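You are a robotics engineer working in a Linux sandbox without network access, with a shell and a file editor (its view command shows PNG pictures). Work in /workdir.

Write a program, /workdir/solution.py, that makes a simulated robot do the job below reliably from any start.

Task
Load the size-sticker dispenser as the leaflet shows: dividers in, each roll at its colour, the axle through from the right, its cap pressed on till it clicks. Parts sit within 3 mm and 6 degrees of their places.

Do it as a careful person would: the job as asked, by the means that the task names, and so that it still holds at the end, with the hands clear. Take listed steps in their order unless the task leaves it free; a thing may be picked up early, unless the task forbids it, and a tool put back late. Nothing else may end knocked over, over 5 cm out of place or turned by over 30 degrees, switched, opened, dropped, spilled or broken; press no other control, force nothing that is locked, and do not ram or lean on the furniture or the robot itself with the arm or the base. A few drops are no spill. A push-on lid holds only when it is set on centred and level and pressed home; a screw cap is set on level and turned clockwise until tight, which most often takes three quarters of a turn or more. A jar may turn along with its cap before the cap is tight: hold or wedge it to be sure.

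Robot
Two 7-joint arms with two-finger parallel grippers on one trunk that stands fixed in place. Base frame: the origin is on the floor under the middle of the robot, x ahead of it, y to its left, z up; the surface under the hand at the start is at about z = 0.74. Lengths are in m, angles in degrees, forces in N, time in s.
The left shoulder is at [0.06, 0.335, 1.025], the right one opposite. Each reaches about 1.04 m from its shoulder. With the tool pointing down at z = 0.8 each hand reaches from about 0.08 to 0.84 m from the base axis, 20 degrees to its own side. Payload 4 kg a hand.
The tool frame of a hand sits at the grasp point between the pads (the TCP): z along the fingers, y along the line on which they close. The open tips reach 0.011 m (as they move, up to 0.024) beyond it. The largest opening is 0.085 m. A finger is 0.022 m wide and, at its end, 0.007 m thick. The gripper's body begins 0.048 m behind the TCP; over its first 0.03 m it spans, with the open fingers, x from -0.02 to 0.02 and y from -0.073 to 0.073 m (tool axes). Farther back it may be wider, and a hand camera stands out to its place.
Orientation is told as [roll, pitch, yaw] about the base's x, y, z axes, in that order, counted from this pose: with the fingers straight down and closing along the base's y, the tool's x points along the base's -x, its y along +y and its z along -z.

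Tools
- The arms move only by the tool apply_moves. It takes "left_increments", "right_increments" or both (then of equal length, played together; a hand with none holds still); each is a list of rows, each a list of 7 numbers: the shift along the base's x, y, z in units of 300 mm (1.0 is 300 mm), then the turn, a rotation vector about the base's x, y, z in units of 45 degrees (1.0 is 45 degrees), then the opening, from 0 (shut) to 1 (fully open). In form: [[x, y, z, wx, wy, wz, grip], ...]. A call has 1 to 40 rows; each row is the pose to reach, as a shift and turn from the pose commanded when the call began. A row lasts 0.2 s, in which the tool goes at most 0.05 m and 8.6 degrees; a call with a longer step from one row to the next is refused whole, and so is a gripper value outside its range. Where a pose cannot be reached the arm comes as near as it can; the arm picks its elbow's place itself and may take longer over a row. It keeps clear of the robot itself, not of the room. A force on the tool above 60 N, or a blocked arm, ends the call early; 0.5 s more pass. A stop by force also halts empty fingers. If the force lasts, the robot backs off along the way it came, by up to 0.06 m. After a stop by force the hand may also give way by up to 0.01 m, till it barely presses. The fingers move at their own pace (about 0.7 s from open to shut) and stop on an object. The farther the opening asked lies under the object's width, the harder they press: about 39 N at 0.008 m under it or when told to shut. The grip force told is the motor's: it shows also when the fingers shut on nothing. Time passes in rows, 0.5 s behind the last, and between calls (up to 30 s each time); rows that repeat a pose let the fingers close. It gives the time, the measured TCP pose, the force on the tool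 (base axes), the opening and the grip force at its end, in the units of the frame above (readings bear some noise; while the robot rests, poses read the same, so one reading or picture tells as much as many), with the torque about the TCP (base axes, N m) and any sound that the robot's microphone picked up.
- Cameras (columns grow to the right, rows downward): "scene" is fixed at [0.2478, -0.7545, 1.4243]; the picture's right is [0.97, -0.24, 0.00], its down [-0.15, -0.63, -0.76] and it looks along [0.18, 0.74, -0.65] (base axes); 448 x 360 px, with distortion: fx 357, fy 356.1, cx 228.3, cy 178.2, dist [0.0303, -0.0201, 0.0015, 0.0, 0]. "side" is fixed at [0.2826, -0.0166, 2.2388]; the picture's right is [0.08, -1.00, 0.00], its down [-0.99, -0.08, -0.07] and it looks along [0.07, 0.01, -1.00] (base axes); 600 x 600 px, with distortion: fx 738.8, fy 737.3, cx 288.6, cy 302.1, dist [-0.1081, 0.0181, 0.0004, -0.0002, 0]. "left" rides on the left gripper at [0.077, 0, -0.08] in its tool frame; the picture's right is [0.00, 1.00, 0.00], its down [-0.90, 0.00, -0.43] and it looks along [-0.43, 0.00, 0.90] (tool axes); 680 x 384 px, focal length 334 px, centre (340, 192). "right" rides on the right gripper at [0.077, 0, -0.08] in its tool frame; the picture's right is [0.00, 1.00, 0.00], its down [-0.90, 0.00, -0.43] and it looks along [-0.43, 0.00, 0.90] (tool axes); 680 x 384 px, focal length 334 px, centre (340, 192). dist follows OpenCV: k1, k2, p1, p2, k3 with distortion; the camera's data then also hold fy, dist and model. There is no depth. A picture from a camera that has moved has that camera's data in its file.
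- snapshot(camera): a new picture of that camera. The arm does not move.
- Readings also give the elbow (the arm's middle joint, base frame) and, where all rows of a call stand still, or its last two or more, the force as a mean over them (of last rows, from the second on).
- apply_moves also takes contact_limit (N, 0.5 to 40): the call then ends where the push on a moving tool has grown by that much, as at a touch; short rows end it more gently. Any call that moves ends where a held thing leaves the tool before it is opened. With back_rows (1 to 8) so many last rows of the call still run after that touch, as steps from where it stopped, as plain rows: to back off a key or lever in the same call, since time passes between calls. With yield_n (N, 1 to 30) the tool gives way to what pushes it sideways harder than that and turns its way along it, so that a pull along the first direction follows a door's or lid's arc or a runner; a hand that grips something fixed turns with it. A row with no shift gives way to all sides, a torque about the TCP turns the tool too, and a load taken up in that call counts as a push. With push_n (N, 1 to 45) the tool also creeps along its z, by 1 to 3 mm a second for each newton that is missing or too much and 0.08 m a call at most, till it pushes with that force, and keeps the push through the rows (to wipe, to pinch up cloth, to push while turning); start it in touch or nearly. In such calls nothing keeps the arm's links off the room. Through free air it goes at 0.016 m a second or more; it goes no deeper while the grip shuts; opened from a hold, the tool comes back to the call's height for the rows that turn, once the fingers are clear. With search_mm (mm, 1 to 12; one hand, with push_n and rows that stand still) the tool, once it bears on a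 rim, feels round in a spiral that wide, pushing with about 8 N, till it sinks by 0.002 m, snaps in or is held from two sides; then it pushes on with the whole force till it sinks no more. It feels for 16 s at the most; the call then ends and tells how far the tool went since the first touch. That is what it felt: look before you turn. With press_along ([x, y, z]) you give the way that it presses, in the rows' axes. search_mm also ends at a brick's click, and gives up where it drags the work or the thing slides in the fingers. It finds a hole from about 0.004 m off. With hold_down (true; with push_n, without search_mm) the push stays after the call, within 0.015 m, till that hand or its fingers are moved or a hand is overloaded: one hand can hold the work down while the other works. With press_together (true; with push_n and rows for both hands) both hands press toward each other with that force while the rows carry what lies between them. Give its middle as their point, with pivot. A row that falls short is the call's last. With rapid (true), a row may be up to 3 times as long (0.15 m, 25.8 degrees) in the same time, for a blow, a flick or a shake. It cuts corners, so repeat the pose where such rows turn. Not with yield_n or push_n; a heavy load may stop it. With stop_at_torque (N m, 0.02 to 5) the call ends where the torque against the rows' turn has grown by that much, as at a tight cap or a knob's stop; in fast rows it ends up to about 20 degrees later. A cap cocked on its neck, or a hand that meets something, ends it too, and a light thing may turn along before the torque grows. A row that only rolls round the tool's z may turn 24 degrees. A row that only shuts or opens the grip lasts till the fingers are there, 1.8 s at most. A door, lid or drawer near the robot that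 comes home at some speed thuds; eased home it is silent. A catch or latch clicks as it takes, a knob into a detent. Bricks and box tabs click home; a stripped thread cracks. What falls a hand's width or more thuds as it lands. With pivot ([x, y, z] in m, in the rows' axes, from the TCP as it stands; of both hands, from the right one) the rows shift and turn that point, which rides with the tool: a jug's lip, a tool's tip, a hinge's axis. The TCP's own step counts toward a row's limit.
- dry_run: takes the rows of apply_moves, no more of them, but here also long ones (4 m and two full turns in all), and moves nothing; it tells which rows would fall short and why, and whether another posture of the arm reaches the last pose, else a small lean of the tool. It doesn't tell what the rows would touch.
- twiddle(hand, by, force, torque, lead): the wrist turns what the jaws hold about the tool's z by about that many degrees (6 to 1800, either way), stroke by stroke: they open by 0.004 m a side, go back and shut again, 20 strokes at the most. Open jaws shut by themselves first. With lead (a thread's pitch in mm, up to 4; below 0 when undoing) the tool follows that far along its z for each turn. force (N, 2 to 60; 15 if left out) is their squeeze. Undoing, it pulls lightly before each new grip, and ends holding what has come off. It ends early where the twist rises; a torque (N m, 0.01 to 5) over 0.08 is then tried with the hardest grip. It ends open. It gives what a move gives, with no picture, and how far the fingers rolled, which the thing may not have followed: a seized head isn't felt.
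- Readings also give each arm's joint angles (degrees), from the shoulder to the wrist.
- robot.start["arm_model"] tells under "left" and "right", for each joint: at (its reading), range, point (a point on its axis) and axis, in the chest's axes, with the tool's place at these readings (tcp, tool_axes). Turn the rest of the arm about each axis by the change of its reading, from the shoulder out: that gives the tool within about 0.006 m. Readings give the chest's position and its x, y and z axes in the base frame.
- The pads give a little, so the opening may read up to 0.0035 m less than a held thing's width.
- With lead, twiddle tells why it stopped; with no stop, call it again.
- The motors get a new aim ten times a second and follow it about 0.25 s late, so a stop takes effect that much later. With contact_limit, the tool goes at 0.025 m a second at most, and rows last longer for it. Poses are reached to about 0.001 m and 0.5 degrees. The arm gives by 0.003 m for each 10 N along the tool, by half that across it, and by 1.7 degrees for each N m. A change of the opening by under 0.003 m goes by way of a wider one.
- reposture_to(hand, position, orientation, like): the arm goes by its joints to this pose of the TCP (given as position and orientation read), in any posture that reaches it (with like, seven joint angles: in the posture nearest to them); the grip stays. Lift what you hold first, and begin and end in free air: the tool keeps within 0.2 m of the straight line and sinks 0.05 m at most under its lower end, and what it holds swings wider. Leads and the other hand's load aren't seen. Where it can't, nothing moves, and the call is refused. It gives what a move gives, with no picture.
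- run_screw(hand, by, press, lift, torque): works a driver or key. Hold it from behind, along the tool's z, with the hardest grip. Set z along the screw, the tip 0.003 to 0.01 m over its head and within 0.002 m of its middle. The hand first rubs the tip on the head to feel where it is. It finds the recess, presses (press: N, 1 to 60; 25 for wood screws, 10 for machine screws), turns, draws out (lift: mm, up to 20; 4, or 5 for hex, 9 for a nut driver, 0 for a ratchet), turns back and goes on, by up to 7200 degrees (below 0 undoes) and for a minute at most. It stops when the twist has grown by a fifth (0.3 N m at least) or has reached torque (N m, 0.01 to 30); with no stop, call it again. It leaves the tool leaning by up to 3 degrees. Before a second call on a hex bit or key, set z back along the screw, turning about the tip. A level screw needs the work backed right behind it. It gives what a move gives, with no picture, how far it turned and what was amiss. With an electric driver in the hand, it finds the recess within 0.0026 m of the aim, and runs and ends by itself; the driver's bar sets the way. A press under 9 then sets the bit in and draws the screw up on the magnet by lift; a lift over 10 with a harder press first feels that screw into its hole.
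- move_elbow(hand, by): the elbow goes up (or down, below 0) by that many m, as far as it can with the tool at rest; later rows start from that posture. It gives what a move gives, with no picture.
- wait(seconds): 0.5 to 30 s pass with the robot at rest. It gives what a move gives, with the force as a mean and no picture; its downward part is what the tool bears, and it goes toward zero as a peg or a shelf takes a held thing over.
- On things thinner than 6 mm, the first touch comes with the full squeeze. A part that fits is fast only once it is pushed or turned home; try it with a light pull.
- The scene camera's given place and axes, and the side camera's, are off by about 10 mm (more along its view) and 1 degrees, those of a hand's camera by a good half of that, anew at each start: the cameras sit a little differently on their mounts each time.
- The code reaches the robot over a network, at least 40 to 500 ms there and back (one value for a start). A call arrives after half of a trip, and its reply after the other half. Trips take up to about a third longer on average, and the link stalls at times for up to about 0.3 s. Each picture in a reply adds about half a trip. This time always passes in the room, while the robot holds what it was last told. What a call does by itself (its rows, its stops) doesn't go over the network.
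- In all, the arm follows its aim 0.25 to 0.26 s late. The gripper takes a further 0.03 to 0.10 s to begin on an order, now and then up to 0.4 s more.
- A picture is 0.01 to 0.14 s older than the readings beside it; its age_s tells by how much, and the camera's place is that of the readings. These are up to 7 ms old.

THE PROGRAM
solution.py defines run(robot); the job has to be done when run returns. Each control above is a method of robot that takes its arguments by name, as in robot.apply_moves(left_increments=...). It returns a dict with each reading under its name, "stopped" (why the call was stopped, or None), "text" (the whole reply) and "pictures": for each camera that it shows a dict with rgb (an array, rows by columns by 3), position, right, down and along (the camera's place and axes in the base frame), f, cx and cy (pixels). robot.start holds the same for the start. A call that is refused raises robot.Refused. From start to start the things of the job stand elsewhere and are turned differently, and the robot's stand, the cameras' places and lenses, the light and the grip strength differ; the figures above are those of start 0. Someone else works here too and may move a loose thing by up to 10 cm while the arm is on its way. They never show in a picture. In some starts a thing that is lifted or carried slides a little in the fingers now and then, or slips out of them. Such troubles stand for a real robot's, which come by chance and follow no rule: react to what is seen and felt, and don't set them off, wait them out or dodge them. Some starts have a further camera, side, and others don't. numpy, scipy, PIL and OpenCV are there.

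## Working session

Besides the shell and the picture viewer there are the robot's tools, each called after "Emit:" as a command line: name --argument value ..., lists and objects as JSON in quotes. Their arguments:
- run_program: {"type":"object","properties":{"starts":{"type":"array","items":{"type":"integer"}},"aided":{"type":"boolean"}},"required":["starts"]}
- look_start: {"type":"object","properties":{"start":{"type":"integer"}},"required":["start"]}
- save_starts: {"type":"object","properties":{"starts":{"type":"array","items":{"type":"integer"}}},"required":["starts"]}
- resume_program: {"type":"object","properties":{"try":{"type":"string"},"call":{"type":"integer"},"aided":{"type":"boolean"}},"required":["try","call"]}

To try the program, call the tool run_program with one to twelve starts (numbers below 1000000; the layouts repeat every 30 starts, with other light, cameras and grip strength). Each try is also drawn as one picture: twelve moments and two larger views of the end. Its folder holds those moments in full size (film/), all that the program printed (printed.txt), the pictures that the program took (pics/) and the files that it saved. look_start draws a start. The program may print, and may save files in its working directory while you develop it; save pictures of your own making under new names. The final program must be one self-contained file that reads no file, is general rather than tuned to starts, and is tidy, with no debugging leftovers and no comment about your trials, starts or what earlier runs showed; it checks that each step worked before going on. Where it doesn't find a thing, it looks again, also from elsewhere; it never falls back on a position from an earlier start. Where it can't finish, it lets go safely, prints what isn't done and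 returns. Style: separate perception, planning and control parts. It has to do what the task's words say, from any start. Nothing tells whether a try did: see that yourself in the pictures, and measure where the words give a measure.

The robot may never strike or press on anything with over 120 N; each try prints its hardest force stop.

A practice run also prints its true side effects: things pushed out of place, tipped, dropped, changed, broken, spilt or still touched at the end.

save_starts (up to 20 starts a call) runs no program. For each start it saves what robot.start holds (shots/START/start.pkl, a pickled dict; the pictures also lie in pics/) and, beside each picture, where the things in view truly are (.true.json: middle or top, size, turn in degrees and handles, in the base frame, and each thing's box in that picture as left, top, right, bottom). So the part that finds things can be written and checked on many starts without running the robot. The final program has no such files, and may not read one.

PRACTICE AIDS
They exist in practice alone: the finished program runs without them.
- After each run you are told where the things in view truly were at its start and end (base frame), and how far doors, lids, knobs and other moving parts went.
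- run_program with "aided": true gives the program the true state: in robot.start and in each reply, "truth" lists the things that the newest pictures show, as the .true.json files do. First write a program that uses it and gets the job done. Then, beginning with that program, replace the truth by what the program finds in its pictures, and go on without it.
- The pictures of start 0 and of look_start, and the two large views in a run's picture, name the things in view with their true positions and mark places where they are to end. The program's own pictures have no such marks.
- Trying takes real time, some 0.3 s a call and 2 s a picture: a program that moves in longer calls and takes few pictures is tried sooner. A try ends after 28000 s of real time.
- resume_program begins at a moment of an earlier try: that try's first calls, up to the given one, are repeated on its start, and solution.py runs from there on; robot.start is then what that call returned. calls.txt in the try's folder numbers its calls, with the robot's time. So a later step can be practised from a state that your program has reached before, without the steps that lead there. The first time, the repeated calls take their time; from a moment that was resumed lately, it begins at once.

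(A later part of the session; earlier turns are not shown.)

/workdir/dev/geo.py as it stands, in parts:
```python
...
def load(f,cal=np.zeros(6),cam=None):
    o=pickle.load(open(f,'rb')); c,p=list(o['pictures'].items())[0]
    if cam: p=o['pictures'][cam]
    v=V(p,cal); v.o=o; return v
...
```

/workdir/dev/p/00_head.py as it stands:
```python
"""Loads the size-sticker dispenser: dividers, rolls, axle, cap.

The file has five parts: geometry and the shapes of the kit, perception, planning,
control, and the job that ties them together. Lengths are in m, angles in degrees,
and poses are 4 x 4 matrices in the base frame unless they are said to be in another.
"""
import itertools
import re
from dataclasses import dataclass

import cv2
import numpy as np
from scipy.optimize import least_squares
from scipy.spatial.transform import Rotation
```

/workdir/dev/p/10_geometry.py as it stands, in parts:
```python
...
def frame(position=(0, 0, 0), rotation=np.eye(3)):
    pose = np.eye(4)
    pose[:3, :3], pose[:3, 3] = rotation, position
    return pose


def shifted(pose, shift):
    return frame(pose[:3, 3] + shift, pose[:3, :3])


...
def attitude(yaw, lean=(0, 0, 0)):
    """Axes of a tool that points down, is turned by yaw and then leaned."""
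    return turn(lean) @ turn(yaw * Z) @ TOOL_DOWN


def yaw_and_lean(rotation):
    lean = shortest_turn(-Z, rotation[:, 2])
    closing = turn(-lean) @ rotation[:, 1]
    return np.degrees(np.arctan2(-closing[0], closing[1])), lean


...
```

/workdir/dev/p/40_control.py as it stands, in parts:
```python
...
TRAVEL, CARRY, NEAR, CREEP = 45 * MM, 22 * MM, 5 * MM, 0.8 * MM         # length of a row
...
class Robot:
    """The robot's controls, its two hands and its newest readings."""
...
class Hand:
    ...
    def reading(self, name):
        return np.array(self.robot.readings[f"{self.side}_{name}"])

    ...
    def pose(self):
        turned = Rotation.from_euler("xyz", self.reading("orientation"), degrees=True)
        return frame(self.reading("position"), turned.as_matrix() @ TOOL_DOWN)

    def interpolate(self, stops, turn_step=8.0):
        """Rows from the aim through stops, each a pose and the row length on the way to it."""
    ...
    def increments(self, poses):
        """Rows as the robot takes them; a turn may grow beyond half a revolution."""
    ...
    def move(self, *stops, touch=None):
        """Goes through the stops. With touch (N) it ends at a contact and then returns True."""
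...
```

```bash
cd /workdir && cat dev/geo.py dev/cal1.py dev/cal2.py dev/view.py; cat runs/016_start66/printed.txt; echo; cat runs/016_start61/printed.txt; echo; cat runs/016_start72/printed.txt; nproc; free -g
```

```text
import sys; sys.path.insert(0,'/workdir/dev')
from base import *
from scipy.optimize import least_squares
from scipy.ndimage import map_coordinates
np.set_printoptions(precision=4,suppress=True,linewidth=200)
class V:
    def __init__(s,pic,cal=np.zeros(6)):
        s.rgb=pic['rgb']; s.p0=np.array(pic['position']); M=np.array([pic['right'],pic['down'],pic['along']]).T
        u,_,vt=np.linalg.svd(M); s.R0=u@vt; s.f=pic['f']; s.c=np.array([pic['cx'],pic['cy']])-0.5; s.cal=cal
    def pose(s,cal=None):
        cal=s.cal if cal is None else cal
        return s.p0+s.R0@cal[:3], s.R0@Rot.from_rotvec(cal[3:6]).as_matrix()
    def proj(s,X,cal=None):
        cal=s.cal if cal is None else cal
        p,R=s.pose(cal); Y=(np.asarray(X)-p)@R
        f=s.f*(1+(cal[6] if len(cal)>6 else 0))
        return s.c+f*Y[...,:2]/Y[...,2:]
    def ray(s,uv):
        p,R=s.pose(); uv=np.asarray(uv,float); f=s.f*(1+(s.cal[6] if len(s.cal)>6 else 0))
        d=np.concatenate([(uv-s.c)/f,np.ones(uv.shape[:-1]+(1,))],-1)@R.T
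        return p,d
    def hit(s,uv,ax,val):
        p,d=s.ray(uv); return p+d*((val-p[ax])/d[...,ax])[...,None]
    def ortho(s,o,a,b,ra,rb,res=0.0002,grid=0.01,gamma=0.7):
        A=np.arange(ra[0],ra[1],res*np.sign(ra[1]-ra[0])); B=np.arange(rb[0],rb[1],res*np.sign(rb[1]-rb[0]))
        X=np.array(o)+A[None,:,None]*np.array(a)+B[:,None,None]*np.array(b)
        uv=s.proj(X).astype(np.float32)
        im=cv2.remap(s.rgb,uv[...,0],uv[...,1],cv2.INTER_CUBIC)[...,::-1]
        im=(255*(im/255.)**gamma).astype(np.uint8).copy()
        if grid:
            for g in np.arange(-1,1,grid):
                if min(ra)<g<max(ra):
                    i=np.argmin(abs(A-g)); im[::6,i]=(0,255,255); cv2.putText(im,'%d'%round(g*1000),(i+2,12),0,0.4,(0,255,255),1)
                if min(rb)<g<max(rb):
                    i=np.argmin(abs(B-g)); im[i,::6]=(0,255,255); cv2.putText(im,'%d'%round(g*1000),(2,i-2),0,0.4,(0,255,255),1)
        return im
def load(f,cal=np.zeros(6),cam=None):
    o=pickle.load(open(f,'rb')); c,p=list(o['pictures'].items())[0]
    if cam: p=o['pictures'][cam]
    v=V(p,cal); v.o=o; return v
def profile(img,uv,n,r,step=0.5):
    t=np.arange(-r,r+1e-6,step)
    P=(uv[:,None,:]+t[None,:,None]*n[:,None,:]).astype(np.float32)
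    return t,cv2.remap(img,P[...,0],P[...,1],cv2.INTER_LINEAR,borderMode=cv2.BORDER_REPLICATE)
def find_edges(v,X,T,r,minstep=6):
    """X points, T tangents -> measured uv, normals, ok"""
    img=cv2.GaussianBlur(v.rgb.astype(np.float32),(0,0),0.6)
    uv=v.proj(X); t2=v.proj(X+1e-4*T)-uv; t2/=np.linalg.norm(t2,axis=1)[:,None]; n=np.c_[t2[:,1],-t2[:,0]]
    pr=0
    for k in (-1,0,1):
        t,p=profile(img,uv+k*t2,n,r+1); pr=pr+p/3
    g=np.linalg.norm(pr[:,2:]-pr[:,:-2],axis=2); t=t[1:-1]
    i=np.argmax(g*np.exp(-0.5*(t/r)**2),1); ok=(i>0)&(i<len(t)-1); i=np.clip(i,1,len(t)-2); a=np.arange(len(i))
    y0,y1,y2=g[a,i-1],g[a,i],g[a,i+1]; off=t[i]+0.5*np.clip(0.5*(y0-y2)/np.minimum(y0-2*y1+y2,-1e-6),-1,1)
    h,w=img.shape[:2]
    ok&=(y1>minstep)&(uv[:,0]>4)&(uv[:,0]<w-5)&(uv[:,1]>4)&(uv[:,1]<h-5)
    return uv+off[:,None]*n,n,ok
import json,glob
def loadpng(f,cal=np.zeros(6)):
    p=json.load(open(f[:-4]+'.json')); p['rgb']=np.ascontiguousarray(cv2.imread(f)[...,::-1]); return V(p,cal)
from geo import *
def model(q):
    x,y,z,yaw,pitch,w,h=q
    X=[];T=[]
    for k in range(6):
        c=(k-2.5)*pitch
        for s in np.linspace(-0.4,0.4,6):
            for e in(-1,1):
                X.append([e*h/2,c+s*w,0]);T.append([0,1,0])
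                X.append([s*h,c+e*w/2,0]);T.append([1,0,0])
    Rz=rv([0,0,yaw])
    return np.array(X)@Rz.T+[x,y,z],np.array(T,float)@Rz.T
if __name__=='__main__':
  vs=[load('/workdir/runs/003_start5/s%02d.pkl'%i) for i in (3,4,5,6,7,9)]
  q=np.array([0.44,-0.16,0.755,0,0.0315,0.0278,0.02]);cal=np.zeros(7)
  offs=[(-.001,0),(-.002,0),(0,0),(-.0035,0.0065),(-.0035,0.0065),(-.0035,0.0055)]
  for it in range(6):
    obs=[]
    for v,o in zip(vs,offs):
        v.cal=cal
        X,T=model(q)
        if it==0: X=X+[*o,0]
        obs.append(find_edges(v,X,T,2.5))
    def res(z):
        X,_=model(z[:7]); r=[]
        for v,(m,n,ok) in zip(vs,obs): r.append(((v.proj(X,z[7:])-m)*n).sum(1)[ok])
        return np.concatenate(r+[z[7:10]/0.005*0.3,z[10:13]/0.01*0.3,z[13:]/0.01*0.3])
    s=least_squares(res,np.r_[q,cal],loss='soft_l1',f_scale=0.3,x_scale='jac'); q,cal=s.x[:7],s.x[7:]
    print(q*[1e3,1e3,1e3,1,1e3,1e3,1e3],cal*[1e3,1e3,1e3,57.3,57.3,57.3,100],np.median(abs(s.fun)),len(s.fun))
  X,_=model(q)
  for v,(m,n,ok) in zip(vs,obs): r=((v.proj(X,cal)-m)*n).sum(1)[ok]; print(ok.sum(),np.median(abs(r)))
  np.save('/workdir/tmp/cal5r.npy',cal)
from geo import *
from cal1 import model
def calib(vs,q0=(0.435,-0.16,0.7567,0),cal=None):
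    q=np.array(q0); cal=np.zeros(6); G=[0.032,0.028,0.02]
    obs=[]
    for v in vs:
        v.cal=cal; X,T=model([*q,*G]); best=None
        img=cv2.GaussianBlur(v.rgb.astype(np.float32),(0,0),1)
        sat=img.max(2)-img.min(2)
        C=np.array([[q[0]+a,q[1]+(k-2.5)*0.032+b,q[2]] for k in range(6) for a in(-.008,.008) for b in(-.012,0,.012)])
        C2=np.array([[q[0]+a,q[1]+(k-2.5)*0.032+b,q[2]] for k in range(6) for a,b in((-.0115,0),(.0115,0),(0,.016),(0,-.016))])
        for dx in np.arange(-.014,.014,.001):
            for dy in np.arange(-.014,.014,.001):
                u=v.proj(C+[dx,dy,0]);u2=v.proj(C2+[dx,dy,0])
                s=map_coordinates(sat,u.T[::-1],order=1).mean()-map_coordinates(sat,u2.T[::-1],order=1).mean()
                if best is None or s>best[0]: best=(s,dx,dy)
        obs.append(find_edges(v,X+[best[1],best[2],0],T,2.5))
    for it in range(4):
        def res(z):
            X,_=model([*z[:4],*G]); r=[]
            for v,(m,n,ok) in zip(vs,obs): r.append(((v.proj(X,z[4:])-m)*n).sum(1)[ok])
            return np.concatenate(r+[z[4:7]/0.005*0.3,z[7:10]/0.01*0.3])
        s=least_squares(res,np.r_[q,cal],loss='soft_l1',f_scale=0.3,x_scale='jac'); q,cal=s.x[:4],s.x[4:]
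        obs=[]
        for v in vs: v.cal=cal; obs.append(find_edges(v,*model([*q,*G]),2.0))
    print(q*[1e3,1e3,1e3,1],cal*[1e3,1e3,1e3,57.3,57.3,57.3],np.median(abs(s.fun)),len(s.fun))
    return cal
if __name__=='__main__':
    vs=[load('/workdir/runs/010_start5/cl%d.pkl'%i) for i in range(4)]
    calib(vs[:3]); calib(vs[1:]); cal=calib(vs); np.save('../tmp/cal5l.npy',cal)
    ims=[load('/workdir/runs/010_start5/%s.pkl'%n,cal).ortho([0.49,-0.16,0.787],[0,1,0],[0,0,1],(-0.28,-0.085),(0.015,-0.015),res=0.00011,grid=0.005) for n in('x4','x5')]
    cr=np.load('../tmp/cal5r.npy')
    ims+=[load('/workdir/runs/010_start5/%s.pkl'%n,cr).ortho([0.49,-0.16,0.787],[0,1,0],[1,0,0],(-0.34,-0.145),(0.015,-0.015),res=0.00011,grid=0.005) for n in('x3',)]
    ims+=[load('/workdir/runs/003_start5/s04.pkl',cr).ortho([0.379,-0.16,0.767],[0,1,0],[1,0,0],(-0.28,-0.085),(0.015,-0.015),res=0.00011,grid=0.005)]
    w=min(i.shape[1] for i in ims)
    cv2.imwrite('../tmp/a.png',np.vstack([i[:,:w] for i in ims]))
import pickle,cv2,numpy as np,sys
def img(f):
    if f.endswith('.png'): return cv2.imread(f)
    o=pickle.load(open(f,'rb')); p=list(o['pictures'].values())[0]; return np.ascontiguousarray(p['rgb'][...,::-1])
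def mont(fs,out,cols=2,sc=1.0,rot=False,gamma=1.0):
    ims=[]
    for f in fs:
        im=img(f) if isinstance(f,str) else f
        if rot: im=np.ascontiguousarray(im[::-1,::-1])
        if gamma!=1: im=(255*(im/255.)**gamma).astype(np.uint8)
        if sc!=1: im=cv2.resize(im,None,fx=sc,fy=sc,interpolation=cv2.INTER_CUBIC)
        if isinstance(f,str): cv2.putText(im,f.split('/')[-1],(5,20),0,0.6,(0,255,255),1)
        ims.append(im)
    while len(ims)%cols: ims.append(ims[0]*0)
    cv2.imwrite(out,np.vstack([np.hstack(ims[i:i+cols]) for i in range(0,len(ims),cols)]))
div0 right height 0.4
div1 right height -0.3
div2 right height -0.1
DROP div3 on purpose row 13 of 21 at [0.0264 0.0923 0.1414] -> [(array([0.02 , 0.103, 0.039]), 8, -90.0)]
   later [0. 0. 0.]
short pre div4 (-0.06, 0, 0.21) [0.0223 0.0139 0.0097]
div4 left height -0.1
red left height 9.4
yellow right height 9.7
DROP green on purpose row 10 of 21 at [ 0.0761 -0.0963  0.1161] -> [(array([ 0.084, -0.118,  0.028]), 90, -178.0)]
   later [0. 0. 0.]
NO GRIP blue 0.0
DROP purple on purpose row 5 of 19 at [ 0.0685 -0.129   0.041 ] -> [(array([ 0.083, -0.19 ,  0.033]), 90, -180.0)]
   later [0. 0. 0.]
short pre orange (0.03, 0.06, 0.21) [-0.0018 -0.0583  0.0003]
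NO GRIP orange 0.0001
Traceback (most recent call last):
  File "solution.py", line 445, in run
    try: job(controls,rb,R,L,data,log)
         ~~~^^^^^^^^^^^^^^^^^^^^^^^^^^
  File "solution.py", line 533, in job
    r=do('axle','axle',K@frame([0,-HALF_SPAN-AXLE_LENGTH-0.008,0]),270,[0,-0.012,0],0.014,0.0218,0.05,0,rng.random()<0.5)
  File "solution.py", line 490, in do
    c=place(P,centre); inspect(a,'pre '+name,P[:3,3])
                       ~~~~~~~^^^^^^^^^^^^^^^^^^^^^^^
  File "solution.py", line 487, in inspect
    for off in [(0.03,0.06,0.21),(-0.06,0,0.21),(0.03,-0.06,0.21)]: look(a,tag,p,off)
                                                                    ~~~~^^^^^^^^^^^^^
  File "solution.py", line 459, in look
    P=look_pose(target,target+np.array(off),yaw); a.move((P,TRAVEL),(P,TRAVEL)); shot(a,tag)
                                                  ~~~~~~^^^^^^^^^^^^^^^^^^^^^^^
  File "solution.py", line 392, in move
    raise Setback(f"the {self.side} arm was stopped: {stopped}")
<run_path>.Setback: the right arm was stopped: stopped in row 5 (right hand): the arm was blocked (hand on the other arm); the commanded pose is now the measured one

short cal (-0.08, 0, 0.2) [0.0262 0.     0.0207]
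Traceback (most recent call last):
  File "solution.py", line 445, in run
    try: job(controls,rb,R,L,data,log)
         ~~~^^^^^^^^^^^^^^^^^^^^^^^^^^
  File "solution.py", line 478, in job
    look(a,'cal',LB,off,yaw)
    ~~~~^^^^^^^^^^^^^^^^^^^^
  File "solution.py", line 459, in look
    P=look_pose(target,target+np.array(off),yaw); a.move((P,TRAVEL),(P,TRAVEL)); shot(a,tag)
                                                  ~~~~~~^^^^^^^^^^^^^^^^^^^^^^^
  File "solution.py", line 386, in move
    stopped = self.robot.play({self: batch}, **options)
  File "solution.py", line 310, in play
    self.readings = self.controls.apply_moves(**options)
                    ~~~~~~~~~~~~~~~~~~~~~~~~~^^^^^^^^^^^
Refused: row 1 steps farther than a row can; nothing moved

short cal (-0.08, 0, 0.2) [ 0.039  -0.0003  0.0292]
short cal (0, -0.11, 0.19) [-0.0001  0.0543  0.0134]
short cal (-0.08, 0, 0.2) [0.007  0.0004 0.0049]
short cal (-0.02, -0.08, 0.22) [-0.0003  0.0056 -0.0009]
div0 right height 7.1
DROP div1 on purpose row 6 of 21 at [-0.0091  0.1126  0.1019] -> [(array([-0.008,  0.13 ,  0.022]), 58, -44.0)]
   later [0. 0. 0.]
div2 right height 6.6
div3 right height -0.7
DROP div4 on purpose row 2 of 21 at [-0.0383  0.3005  0.1025] -> [(array([-0.058,  0.313,  0.024]), 90, -139.0), (array([-0.014,  0.13 ,  0.009]), 80, -53.0)]
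   later [0. 0. 0.]
DROP red on purpose row 16 of 17 at [0.0497 0.0803 0.1274] -> [(array([0.05 , 0.077, 0.039]), 90, -180.0)]
   later [0. 0. 0.]
yellow right height 9.7
DROP green on purpose row 17 of 21 at [0.0501 0.0157 0.1277] -> [(array([ 0.05 , -0.029,  0.039]), 90, 0.0)]
short drop green (-0.06, 0, 0.21) [0.0137 0.0089 0.0063]
   later [0. 0. 0.]
blue right height 56.4
blue right height 56.2
blue right height 56.3
purple right height 56.8
purple right height 56.8
purple right height 56.5
DROP orange on purpose row 12 of 21 at [0.0676 0.0222 0.1277] -> [(array([0.188, 0.048, 0.022]), 93, -9.0)]
   later [0. 0. 0.]
DROP axle on purpose row 5 of 13 at [ 0.041  -0.3308  0.0625] -> [(array([-0.002, -0.241,  0.008]), 92, 169.0)]
short drop axle (-0.06, 0, 0.21) [0.0245 0.0152 0.0118]
   later [0. 0. 0.]
DROP cap on purpose row 1 of 16 at [-0.0466  0.0873  0.0411] -> [(array([-0.069,  0.064,  0.011]), 90, 31.0)]
short drop cap (-0.06, 0, 0.21) [0.0223 0.0132 0.0104]
short drop cap (0.03, -0.06, 0.21) [-0.0249  0.045  -0.0106]
   later [0. 0. 0.]
2
               total        used        free      shared  buff/cache   available
Mem:               3           0           3           0           0           3
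Swap:              0           0           0
```

```bash
cd /workdir && python3 -c "
import pickle,numpy as np
s=pickle.load(open('shots/5/start.pkl','rb'))
print(s.keys())
import pprint
pprint.pprint(s['arm_model'])
for k in s:
    if k not in('pictures','arm_model','text'): print(k,s[k])
print(s['text'][:3000])
for k,p in s['pictures'].items(): print(k,{a:(b if a!='rgb' else b.shape) for a,b in p.items()})
"; head -c 1500 runs/016_start66/calls.txt
```

```text
dict_keys(['stopped', 'text', 'time_s', 'left_position', 'left_orientation', 'left_ft_force', 'left_torque', 'left_grip_width', 'left_gripper_force', 'left_joint angles', 'left_elbow', 'right_position', 'right_orientation', 'right_ft_force', 'right_torque', 'right_grip_width', 'right_gripper_force', 'right_joint angles', 'right_elbow', 'chest position', 'chest axes', 'pictures', 'arm_model'])
{'left': {'at': [2.39, 11.39, -23.66, 84.78, 4.57, 84.78, 153.94],
          'axis': [[0.0, 0.0, -1.0],
                   [0.0416, 0.9991, 0.0],
                   [0.1973, -0.0082, 0.9803],
                   [0.4311, 0.8988, -0.0792],
                   [0.8948, -0.4372, -0.0909],
                   [0.439, 0.8985, 0.0001],
                   [0.0001, 0.0, -1.0]],
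          'point': [[0.06, 0.33, -0.1284],
                    [0.0602, 0.3354, 0.0],
                    [0.102, 0.34, 0.2062],
                    [0.1407, 0.3326, 0.413],
                    [0.3245, 0.2357, 0.3945],
                    [0.4192, 0.1892, 0.3849],
                    [0.4191, 0.1891, 0.2174]],
          'range': [[-175.0, 175.0],
                    [-126.0, 126.0],
                    [-175.0, 175.0],
                    [2.0, 145.0],
                    [-175.0, 175.0],
                    [-117.0, 117.0],
                    [-175.0, 175.0]],
          'slides': [False, False, False, False, False, False, False],
          'tcp': [0.4192, 0.1891, 0.0754],
          'tool_axes': [[-1.0, -0.0004, -0.0001],
                        [-0.0004, 1.0, 0.0],
                        [0.0001, 0.0, -1.0]]},
 'right': {'at': [17.87, 21.7, -19.64, 79.62, 7.22, 79.81, 142.6],
           'axis': [[0.0, 0.0, 1.0],
                    [-0.3069, 0.9518, 0.0],
                    [-0.3519, -0.1135, -0.9291],
                    [-0.5862, 0.8006, 0.1243],
                    [-0.7812, -0.5992, 0.1752],
                    [-0.6085, 0.7935, 0.0004],
                    [-0.0011, -0.0014, 1.0]],
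           'point': [[0.06, -0.33, -0.1284],
                     [0.0617, -0.3351, 0.0],
                     [0.1376, -0.3173, 0.1955],
                     [0.2079, -0.2883, 0.3917],
                     [0.367, -0.1583, 0.356],
                     [0.4497, -0.0947, 0.3374],
                     [0.4498, -0.0944, 0.17]],
           'range': [[-175.0, 175.0],
                     [-126.0, 126.0],
                     [-175.0, 175.0],
                     [2.0, 145.0],
                     [-175.0, 175.0],
                     [-117.0, 117.0],
                     [-175.0, 175.0]],
           'slides': [False, False, False, False, False, False, False],
           'tcp': [0.4499, -0.0942, 0.0279],
           'tool_axes': [[-1.0, -0.0015, -0.0011],
                         [-0.0015, 1.0, 0.0014],
                         [0.0011, 0.0014, -1.0]]}}
stopped None
time_s 0.0
left_position [0.4191, 0.1891, 1.0999]
left_orientation [0.0, 0.0, 0.0]
left_ft_force [0.3, -0.4, 0.5]
left_torque [-0.03, -0.02, -0.03]
left_grip_width 0.0854
left_gripper_force 0.1
left_joint angles [2.4, 11.4, -23.7, 84.8, 4.6, 84.8, 153.9]
left_elbow [0.14, 0.3347, 1.4376]
right_position [0.45, -0.0939, 1.0529]
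right_orientation [0.1, -0.1, 0.1]
right_ft_force [-0.1, 0.0, 1.3]
right_torque [0.0, 0.0, -0.04]
right_grip_width 0.0851
right_gripper_force 0.1
right_joint angles [17.9, 21.7, -19.6, 79.6, 7.2, 79.8, 142.6]
right_elbow [0.2067, -0.2877, 1.4186]
chest position [0.0001, -0.0, 1.0248]
chest axes [[1.0, 0.0004, 0.0], [-0.0004, 1.0, 0.0], [0.0, 0.0, 1.0]]
time_s: 0.0
left_position: [0.4191, 0.1891, 1.0999]
left_orientation: [0.0, 0.0, 0.0]
left_ft_force: [0.3, -0.4, 0.5]
left_torque: [-0.03, -0.02, -0.03]
left_grip_width: 0.0854
left_gripper_force: 0.1
left_joint angles: [2.4, 11.4, -23.7, 84.8, 4.6, 84.8, 153.9]
left_elbow: [0.14, 0.3347, 1.4376]
right_position: [0.45, -0.0939, 1.0529]
right_orientation: [0.1, -0.1, 0.1]
right_ft_force: [-0.1, 0.0, 1.3]
right_torque: [0.0, 0.0, -0.04]
right_grip_width: 0.0851
right_gripper_force: 0.1
right_joint angles: [17.9, 21.7, -19.6, 79.6, 7.2, 79.8, 142.6]
right_elbow: [0.2067, -0.2877, 1.4186]
chest position: [0.0001, -0.0, 1.0248]
chest axes: [[1.0, 0.0004, 0.0], [-0.0004, 1.0, 0.0], [0.0, 0.0, 1.0]]
scene {'position': array([ 0.1329, -0.8024,  1.4809]), 'right': array([ 0.8771, -0.4803,  0.    ]), 'down': array([-0.3189, -0.5822, -0.7479]), 'along': array([ 0.3592,  0.656 , -0.6638]), 'f': 370.9, 'cx': 228.3, 'cy': 178.2, 'fy': 369.9, 'dist': array([ 0.0303, -0.0201,  0.0015,  0.    ,  0.    ]), 'model': 'radial', 'age_s': 0.071, 'rgb': (360, 448, 3)}
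right {'position': array([ 0.3729, -0.0942,  1.1318]), 'right': array([-0.0013,  1.    ,  0.0015]), 'down': array([9.028e-01, 5.000e-04, 4.299e-01]), 'along': array([ 0.4299,  0.002 , -0.9028]), 'f': 334.5, 'cx': 340.0, 'cy': 192.0, 'age_s': 0.056, 'rgb': (384, 680, 3)}
left {'position': array([0.3425, 0.1893, 1.1818]), 'right': array([-6.e-04,  1.e+00,  0.e+00]), 'down': array([9.033e-01, 5.000e-04, 4.290e-01]), 'along': array([ 4.290e-01,  4.000e-04, -9.033e-01]), 'f': 334.5, 'cx': 340.0, 'cy': 192.0, 'age_s': 0.037, 'rgb': (384, 680, 3)}
side {'position': array([0.6878, 0.0819, 2.1073]), 'right': array([-0.5122,  0.8589,  0.    ]), 'down': array([ 0.8324,  0.4965, -0.2462]), 'along': array([-0.2114, -0.1261, -0.9692]), 'f': 666.3, 'cx': 288.6, 'cy': 302.1, 'fy': 664.9, 'dist': array([-0.1081,  0.0181,  0.0004, -0.0002,  0.    ]), 'model': 'radial', 'age_s': 0.042, 'rgb': (600, 600, 3)}
1 5.0 s apply_moves
2 6.4 s apply_moves
3 11.7 s apply_moves
4 13.4 s apply_moves
5 13.9 s snapshot
6 16.0 s apply_moves
7 16.4 s snapshot
8 19.2 s apply_moves
9 19.7 s snapshot
10 22.8 s apply_moves
11 23.3 s snapshot
12 27.4 s apply_moves
13 27.9 s snapshot
14 32.1 s apply_moves
15 32.5 s snapshot
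16 38.1 s apply_moves
17 39.7 s apply_moves
18 40.1 s snapshot
19 44.4 s apply_moves
20 48.5 s apply_moves
21 49.0 s snapshot
22 51.0 s apply_moves
23 51.4 s snapshot
24 54.1 s apply_moves
25 54.6 s snapshot
26 57.6 s apply_moves
27 58.0 s snapshot
28 62.6 s apply_moves
29 63.0 s snapshot
30 68.7 s apply_moves
31 70.2 s apply_moves
32 70.7 s snapshot
33 74.8 s apply_moves
34 75.2 s snapshot
35 77.4 s apply_moves
36 77.8 s snapshot
37 81.5 s apply_moves
38 85.1 s apply_moves
39 85.5 s snapshot
40 87.7 s apply_moves
41 88.2 s snapshot
42 90.3 s apply_moves
43 90.7 s snapshot
44 94.8 s apply_moves
45 95.2 s snapshot
46 97.5 s apply_moves
47 97.9 s snapshot
48 100.3 s apply_moves
49 100.7 s snapshot
50 103.7 s apply_moves
51 105.2 s apply_moves
52 110.2 s apply_moves
53 110.6 s snapshot
54 112.7 s apply_moves
55 117.7 s apply_moves
56 119.2 s apply_moves
57 120.6 s apply_moves
58 122.6 s apply_moves
59 123.1 s snapshot
60 126.3 s apply_moves
61 126.7 s snapshot
62 129.1 s apply_moves
63 129.5 s snapshot
64 131.8 s apply_moves
65 132.2 s snapshot
66 135.2 s apply_moves
67 136.5 s apply_moves
68 141.7 s apply_moves
69 142.3 s snapshot
70 144.4 s apply_moves
71 149.4 s apply_moves
72 150
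```

```bash
cd /workdir && cat > dev/dl.py <<'E'
import pickle,cv2,numpy as np,sys,glob
def load(s):
    return pickle.load(open(glob.glob('/workdir/runs/016_start%d/data.pkl'%s)[0],'rb'))[0]
def mont(ims,out,cols=2,sc=1.0):
    ims=[cv2.resize(i,None,fx=sc,fy=sc,interpolation=cv2.INTER_AREA if sc<1 else cv2.INTER_CUBIC) if sc!=1 else i for i in ims]
    while len(ims)%cols: ims.append(ims[0]*0)
    cv2.imwrite(out,np.vstack([np.hstack(ims[i:i+cols]) for i in range(0,len(ims),cols)]))
def bgr(d,txt=True):
    im=np.ascontiguousarray(d['pic']['rgb'][::-1,::-1,::-1])
    if txt: cv2.putText(im,d['tag']+' '+d['side'],(5,20),0,0.6,(0,255,255),1)
    return im
E
cd dev && python3 -c "
from dl import *
D=load(72)
print([(i,d['tag'],d['side'][0]) for i,d in enumerate(D)])
mont([bgr(D[i]) for i in (0,1,13,14,16,17)],'../tmp/a.png')
"
```

```text
[(0, 'first', 'r'), (1, 'cal', 'r'), (2, 'cal', 'r'), (3, 'cal', 'r'), (4, 'cal', 'r'), (5, 'cal', 'r'), (6, 'cal', 'r'), (7, 'cal', 'l'), (8, 'cal', 'l'), (9, 'cal', 'l'), (10, 'cal', 'l'), (11, 'cal', 'l'), (12, 'cal', 'l'), (13, 'survey', 'l'), (14, 'survey', 'r'), (15, 'survey', 'r'), (16, 'survey', 'r'), (17, 'survey', 'r'), (18, 'pre div0', 'r'), (19, 'pre div0', 'r'), (20, 'pre div0', 'r'), (21, 'held div0', 'r'), (22, 'post div0', 'r'), (23, 'pre div1', 'r'), (24, 'pre div1', 'r'), (25, 'pre div1', 'r'), (26, 'drop div1', 'r'), (27, 'drop div1', 'r'), (28, 'drop div1', 'r'), (29, 'pre div2', 'r'), (30, 'pre div2', 'r'), (31, 'pre div2', 'r'), (32, 'held div2', 'r'), (33, 'post div2', 'r'), (34, 'pre div3', 'r'), (35, 'pre div3', 'r'), (36, 'pre div3', 'r'), (37, 'held div3', 'r'), (38, 'post div3', 'r'), (39, 'pre div4', 'r'), (40, 'pre div4', 'r'), (41, 'pre div4', 'r'), (42, 'drop div4', 'l'), (43, 'drop div4', 'l'), (44, 'drop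 div4', 'l'), (45, 'pre red', 'r'), (46, 'pre red', 'r'), (47, 'pre red', 'r'), (48, 'drop red', 'r'), (49, 'drop red', 'r'), (50, 'drop red', 'r'), (51, 'pre yellow', 'r'), (52, 'pre yellow', 'r'), (53, 'pre yellow', 'r'), (54, 'held yellow', 'r'), (55, 'post yellow', 'r'), (56, 'pre green', 'r'), (57, 'pre green', 'r'), (58, 'pre green', 'r'), (59, 'drop green', 'r'), (60, 'drop green', 'r'), (61, 'drop green', 'r'), (62, 'pre blue', 'r'), (63, 'pre blue', 'r'), (64, 'pre blue', 'r'), (65, 'held blue', 'r'), (66, 'post blue', 'r'), (67, 'pre purple', 'r'), (68, 'pre purple', 'r'), (69, 'pre purple', 'r'), (70, 'held purple', 'r'), (71, 'post purple', 'r'), (72, 'pre orange', 'r'), (73, 'pre orange', 'r'), (74, 'pre orange', 'r'), (75, 'drop orange', 'r'), (76, 'drop orange', 'r'), (77, 'drop orange', 'r'), (78, 'pre axle', 'r'), (79, 'pre axle', 'r'), (80, 'pre axle', 'r'), (81, 'grip axle', 'r'), (82, 'drop axle', 'r'), (83, 'drop axle', 'r'), (84, 'drop axle', 'r'), (85, 'pre cap', 'l'), (86, 'pre cap', 'l'), (87, 'pre cap', 'l'), (88, 'grip cap', 'l'), (89, 'drop cap', 'r'), (90, 'drop cap', 'r'), (91, 'drop cap', 'r'), (92, 'final', 'r'), (93, 'final', 'r'), (94, 'final', 'r'), (95, 'final', 'r')]
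```

View /workdir/tmp/a.png

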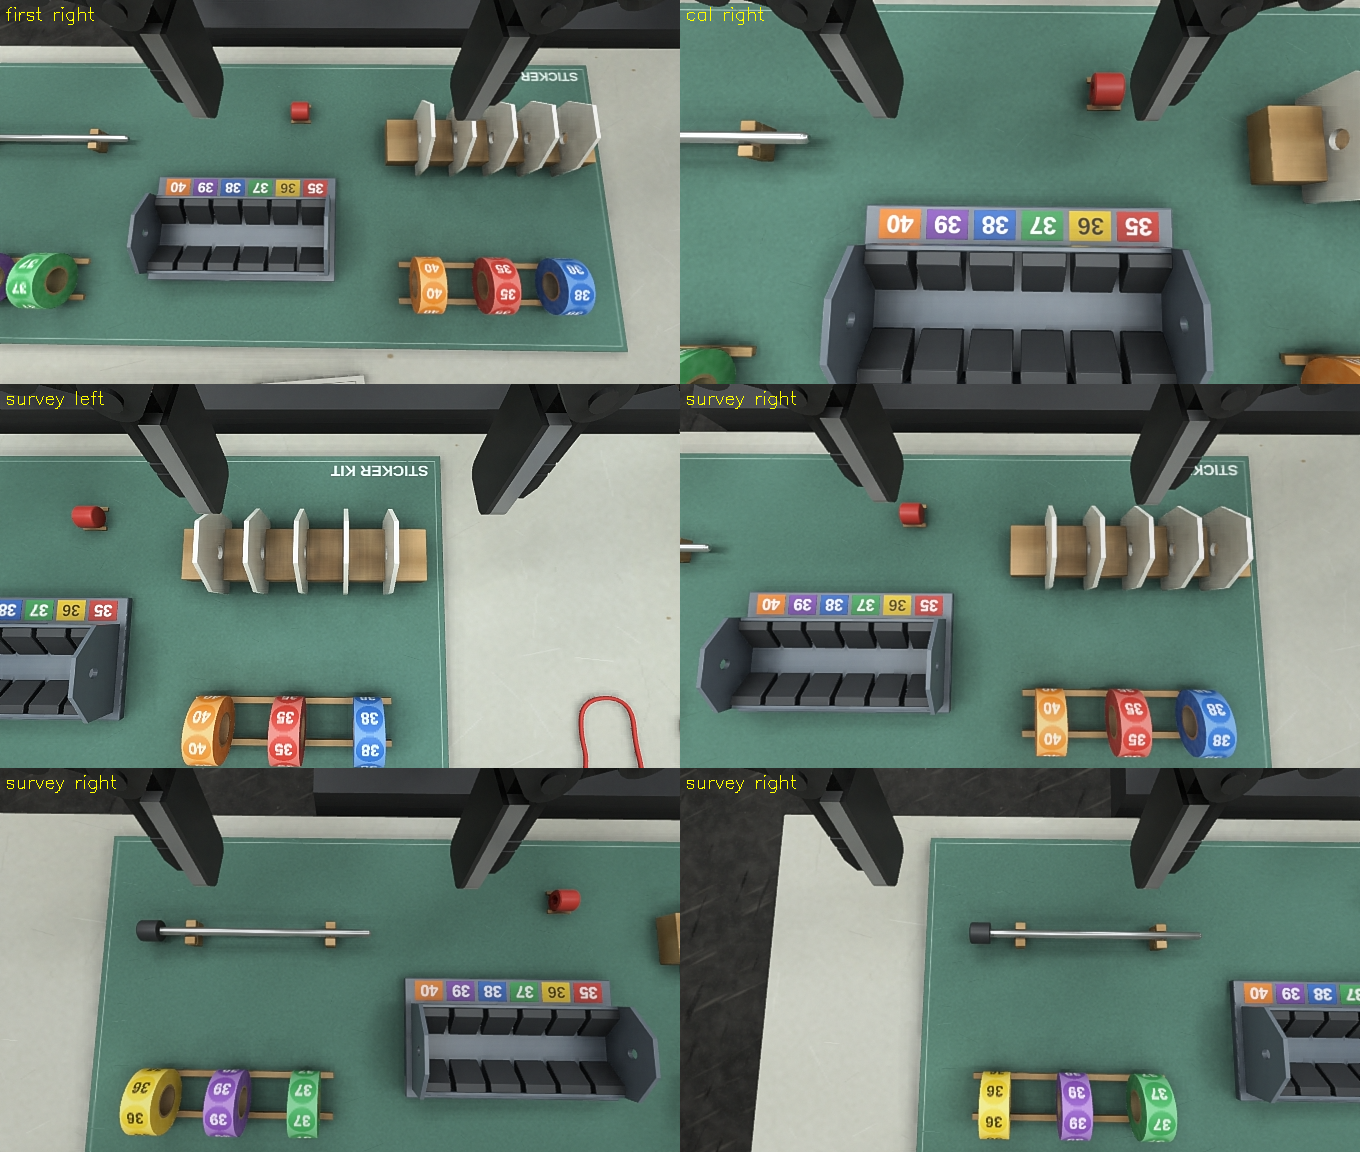

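```bash
cd /workdir/dev && sed -i 's/\[::-1,::-1,::-1\]/[...,::-1]/' dl.py && python3 -c "
from dl import *
ims=[]
for s in (72,115,202,309,90,104):
    D=load(s)
    ds=[d for d in D if d['tag'].startswith('drop')]
    ims+=[bgr(d)[:,100:580] for d in ds[::3]]
print(len(ims))
mont(ims[:16],'../tmp/a.png',4,0.85); mont(ims[16:32],'../tmp/b.png',4,0.85)
"
```

```text
28
```

View /workdir/tmp/a.png

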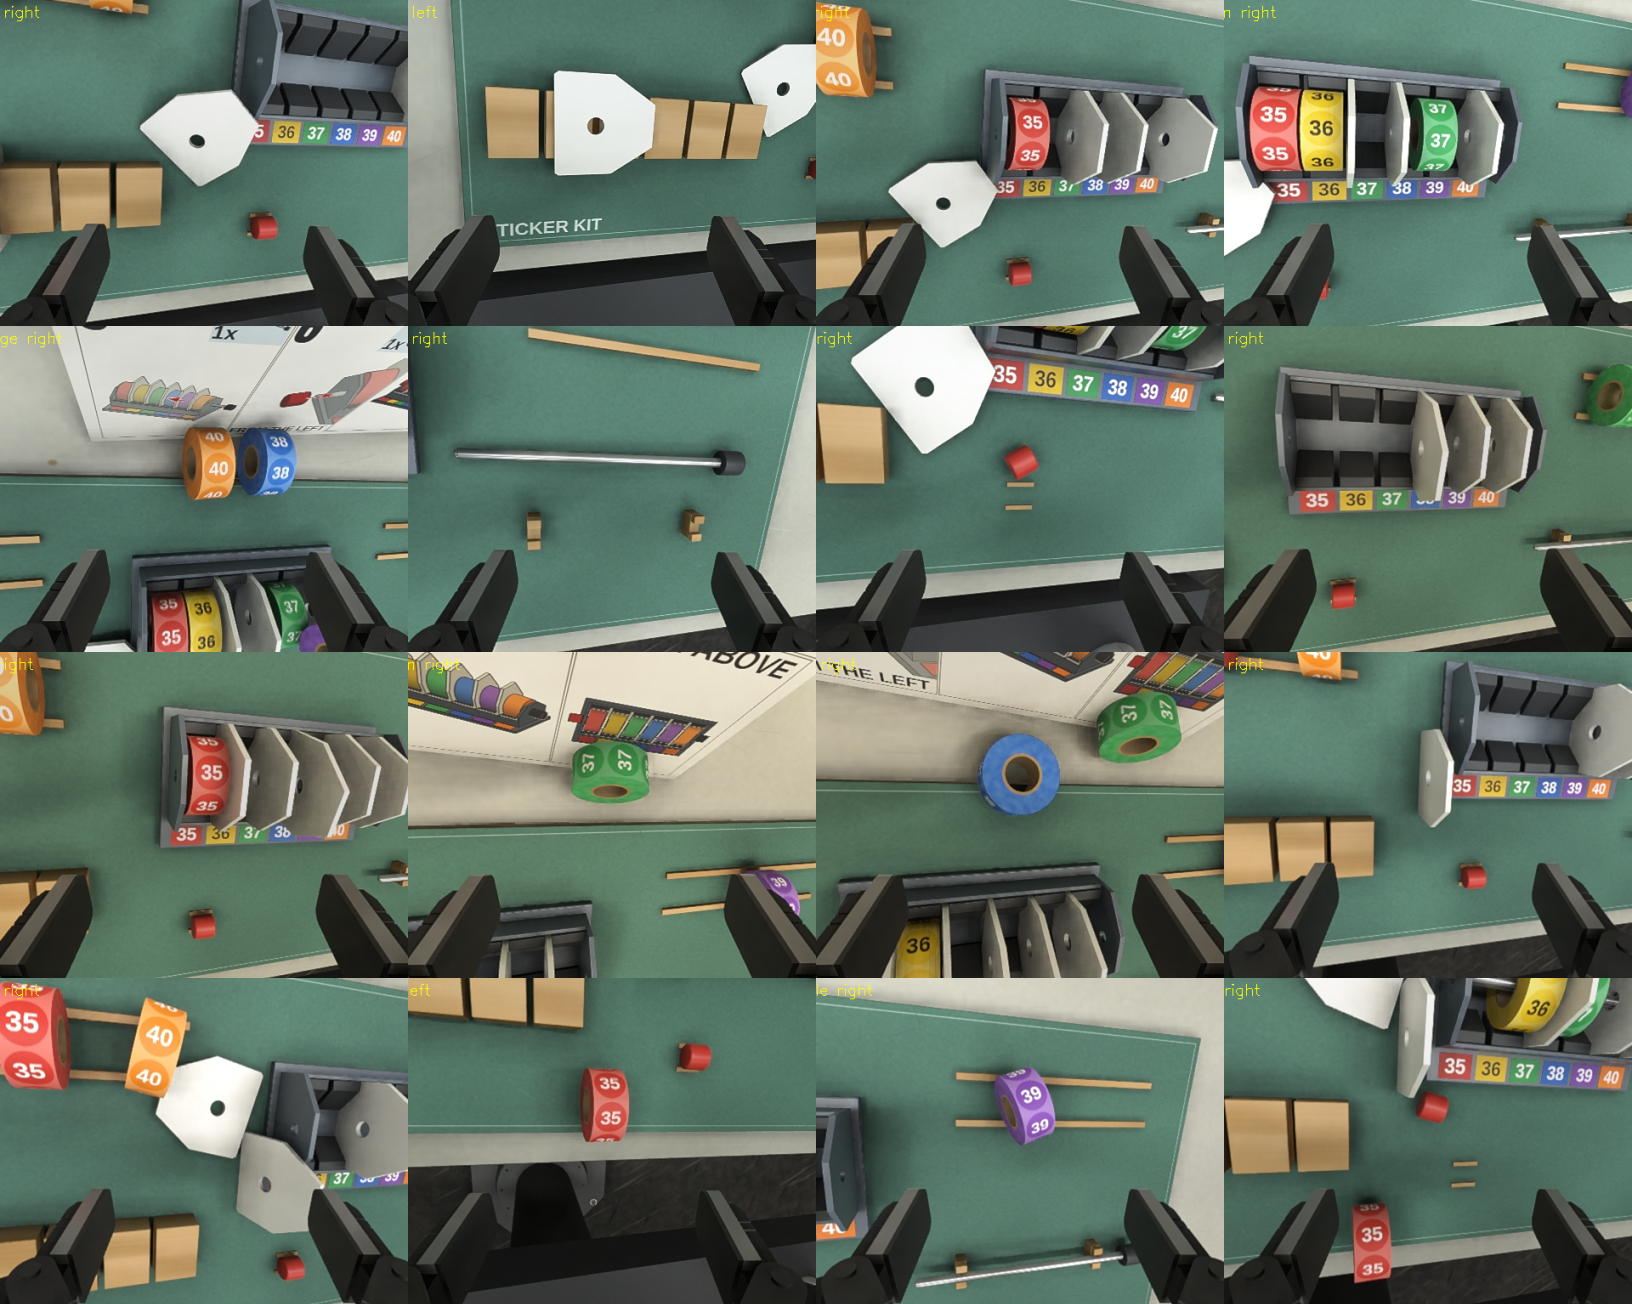

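View /workdir/tmp/b.png

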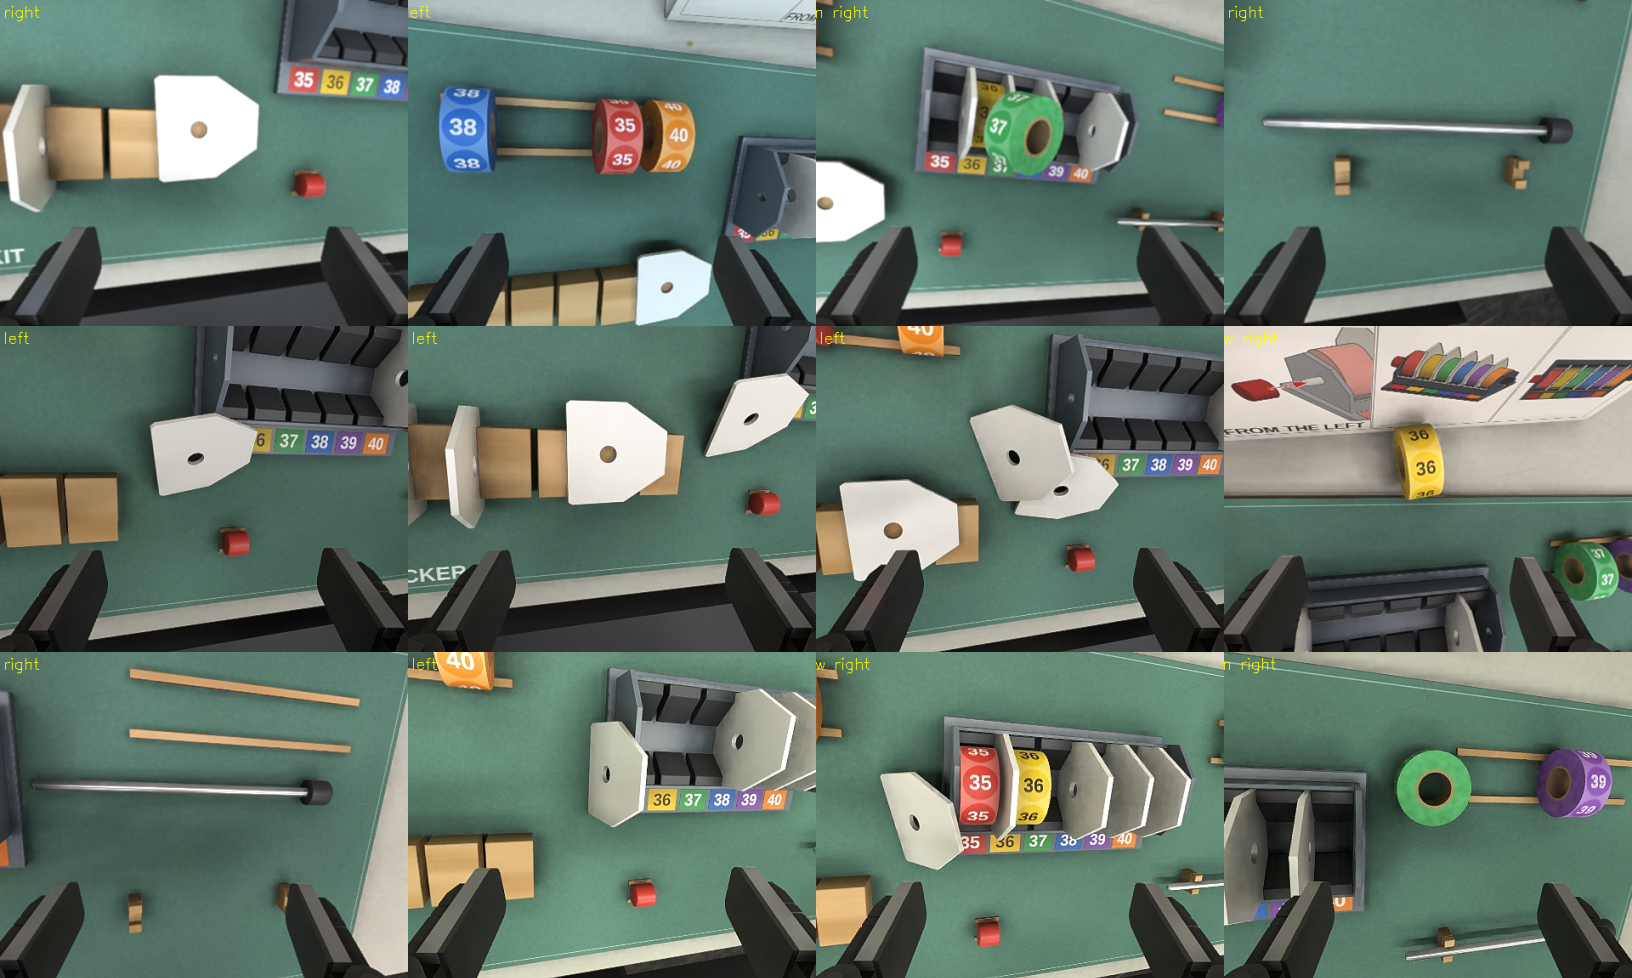

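```bash
cd /workdir/dev && python3 -c "
from dl import *
np.set_printoptions(precision=3,suppress=True)
from scipy.spatial.transform import Rotation as R
D=load(66)
calls=[l.split() for l in open('../runs/016_start66/calls.txt')]
sn=[c[0] for c in calls if c[3]=='snapshot']
for n,d in zip(sn,D):
    if int(n)>150: print(n,d['tag'],d['side'],d['tool'][:3,3]-d['B'],[ (t['name'][:6],np.array(t['centre'])-d['B']) for t in d['truth'] if 'blue st' in t['name'] or 'orange st' in t['name']])
"; sed -n '195,222p' ../runs/016_start66/calls.txt; ls ../runs/016_start66
```

```text
151 held yellow right [0.05  0.048 0.128] [('blue s', array([0.1  , 0.34 , 0.028])), ('orange', array([0.1  , 0.2  , 0.028]))]
157 post yellow right [-0.013  0.048  0.152] [('blue s', array([0.1  , 0.34 , 0.028])), ('orange', array([0.1  , 0.2  , 0.028]))]
159 pre green right [ 0.069 -0.169  0.149] [('blue s', array([0.1  , 0.34 , 0.028])), ('orange', array([0.1  , 0.2  , 0.028]))]
161 pre green right [ 0.023 -0.2    0.128] [('blue s', array([0.1  , 0.34 , 0.028])), ('orange', array([0.1  , 0.2  , 0.028]))]
163 pre green right [ 0.07  -0.232  0.149] [('blue s', array([0.1  , 0.34 , 0.028])), ('orange', array([0.1  , 0.2  , 0.028]))]
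170 drop green right [ 0.053 -0.086  0.15 ] [('blue s', array([0.1  , 0.34 , 0.028])), ('orange', array([0.1  , 0.2  , 0.028]))]
172 drop green right [ 0.006 -0.119  0.128] [('blue s', array([0.1  , 0.34 , 0.028])), ('orange', array([0.1  , 0.2  , 0.028]))]
174 drop green right [ 0.054 -0.149  0.149] [('blue s', array([0.1  , 0.34 , 0.028])), ('orange', array([0.1  , 0.2  , 0.028]))]
177 pre blue left [0.069 0.372 0.15 ] [('blue s', array([0.1  , 0.34 , 0.028])), ('orange', array([0.1  , 0.2  , 0.028]))]
179 pre blue left [0.021 0.34  0.128] [('blue s', array([0.1  , 0.34 , 0.028])), ('orange', array([0.1  , 0.2  , 0.028]))]
181 pre blue left [0.07  0.308 0.149] [('blue s', array([0.1  , 0.34 , 0.028])), ('orange', array([0.1  , 0.2  , 0.028]))]
187 pre purple right [ 0.07  -0.237  0.149] [('blue s', array([0.1  , 0.34 , 0.028])), ('orange', array([0.1  , 0.2  , 0.028]))]
189 pre purple right [ 0.021 -0.27   0.129] [('blue s', array([0.1  , 0.34 , 0.028])), ('orange', array([0.1  , 0.2  , 0.028]))]
191 pre purple right [ 0.069 -0.301  0.15 ] [('blue s', array([0.1  , 0.34 , 0.028])), ('orange', array([0.1  , 0.2  , 0.028]))]
198 drop purple right [ 0.052 -0.158  0.155] [('blue s', array([0.1  , 0.34 , 0.028])), ('orange', array([0.1  , 0.2  , 0.028]))]
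200 drop purple right [ 0.005 -0.189  0.134] [('blue s', array([0.1  , 0.34 , 0.028])), ('orange', array([0.1  , 0.2  , 0.028]))]
202 drop purple right [ 0.052 -0.222  0.155] [('blue s', array([0.1  , 0.34 , 0.028])), ('orange', array([0.1  , 0.2  , 0.028]))]
204 pre orange right [0.068 0.173 0.15 ] [('blue s', array([0.1  , 0.34 , 0.028])), ('orange', array([0.1  , 0.2  , 0.028]))]
206 pre orange right [0.022 0.2   0.128] [('blue s', array([0.1  , 0.34 , 0.028])), ('orange', array([0.1  , 0.2  , 0.028]))]
208 pre orange right [0.069 0.168 0.15 ] [('blue s', array([0.1  , 0.34 , 0.028])), ('orange', array([0.1  , 0.2  , 0.028]))]
195 407.8 s apply_moves
196 409.7 s wait
197 413.4 s apply_moves
198 413.9 s snapshot
199 416.3 s apply_moves
200 416.7 s snapshot
201 419.1 s apply_moves
202 419.5 s snapshot
203 423.4 s apply_moves
204 423.8 s snapshot
205 426.8 s apply_moves
206 427.2 s snapshot
207 429.5 s apply_moves
208 430.0 s snapshot
209 434.6 s apply_moves
210 436.4 s apply_moves
211 438.2 s apply_moves
212 439.3 s apply_moves
213 441.2 s apply_moves
calls.txt
data.pkl
film
film.png
pics
printed.txt
solution.py
```

```bash
cd /workdir && cat > dev/t.py <<'E'
def run(controls):
    np.set_printoptions(precision=3,suppress=True,linewidth=200)
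    rb=Robot(controls); L=rb.left
    def show(t): print(t,rb.readings['time_s'],L.pose[:3,3],yaw_and_lean(L.pose[:3,:3]),L.reading('joint angles'),L.reading('elbow'),rb.readings['stopped'])
    show('start'); B=np.array([0.49,-0.11,0.749])
    G=frame(B+[0.1,0.34,0.035],attitude(90))
    rows=L.interpolate([(shifted(G,0.105*Z),TRAVEL)])
    print([round(yaw_and_lean(r[:3,:3])[0]) for r in rows])
    print(controls.dry_run(left_increments=L.increments(rows))['text'])
    L.move((shifted(G,0.105*Z),TRAVEL)); show('hover'); print(rb.readings['text'])
    rb.readings=controls.move_elbow(hand='left',by=0.3); show('elbow'); print(rb.readings['text'])
    L.move((shifted(G,0.105*Z),TRAVEL)); show('hover')
E
cat dev/p/00_head.py dev/p/10_geometry.py dev/p/30_planning.py dev/p/40_control.py dev/t.py > solution.py
```

```text
(no output)
```

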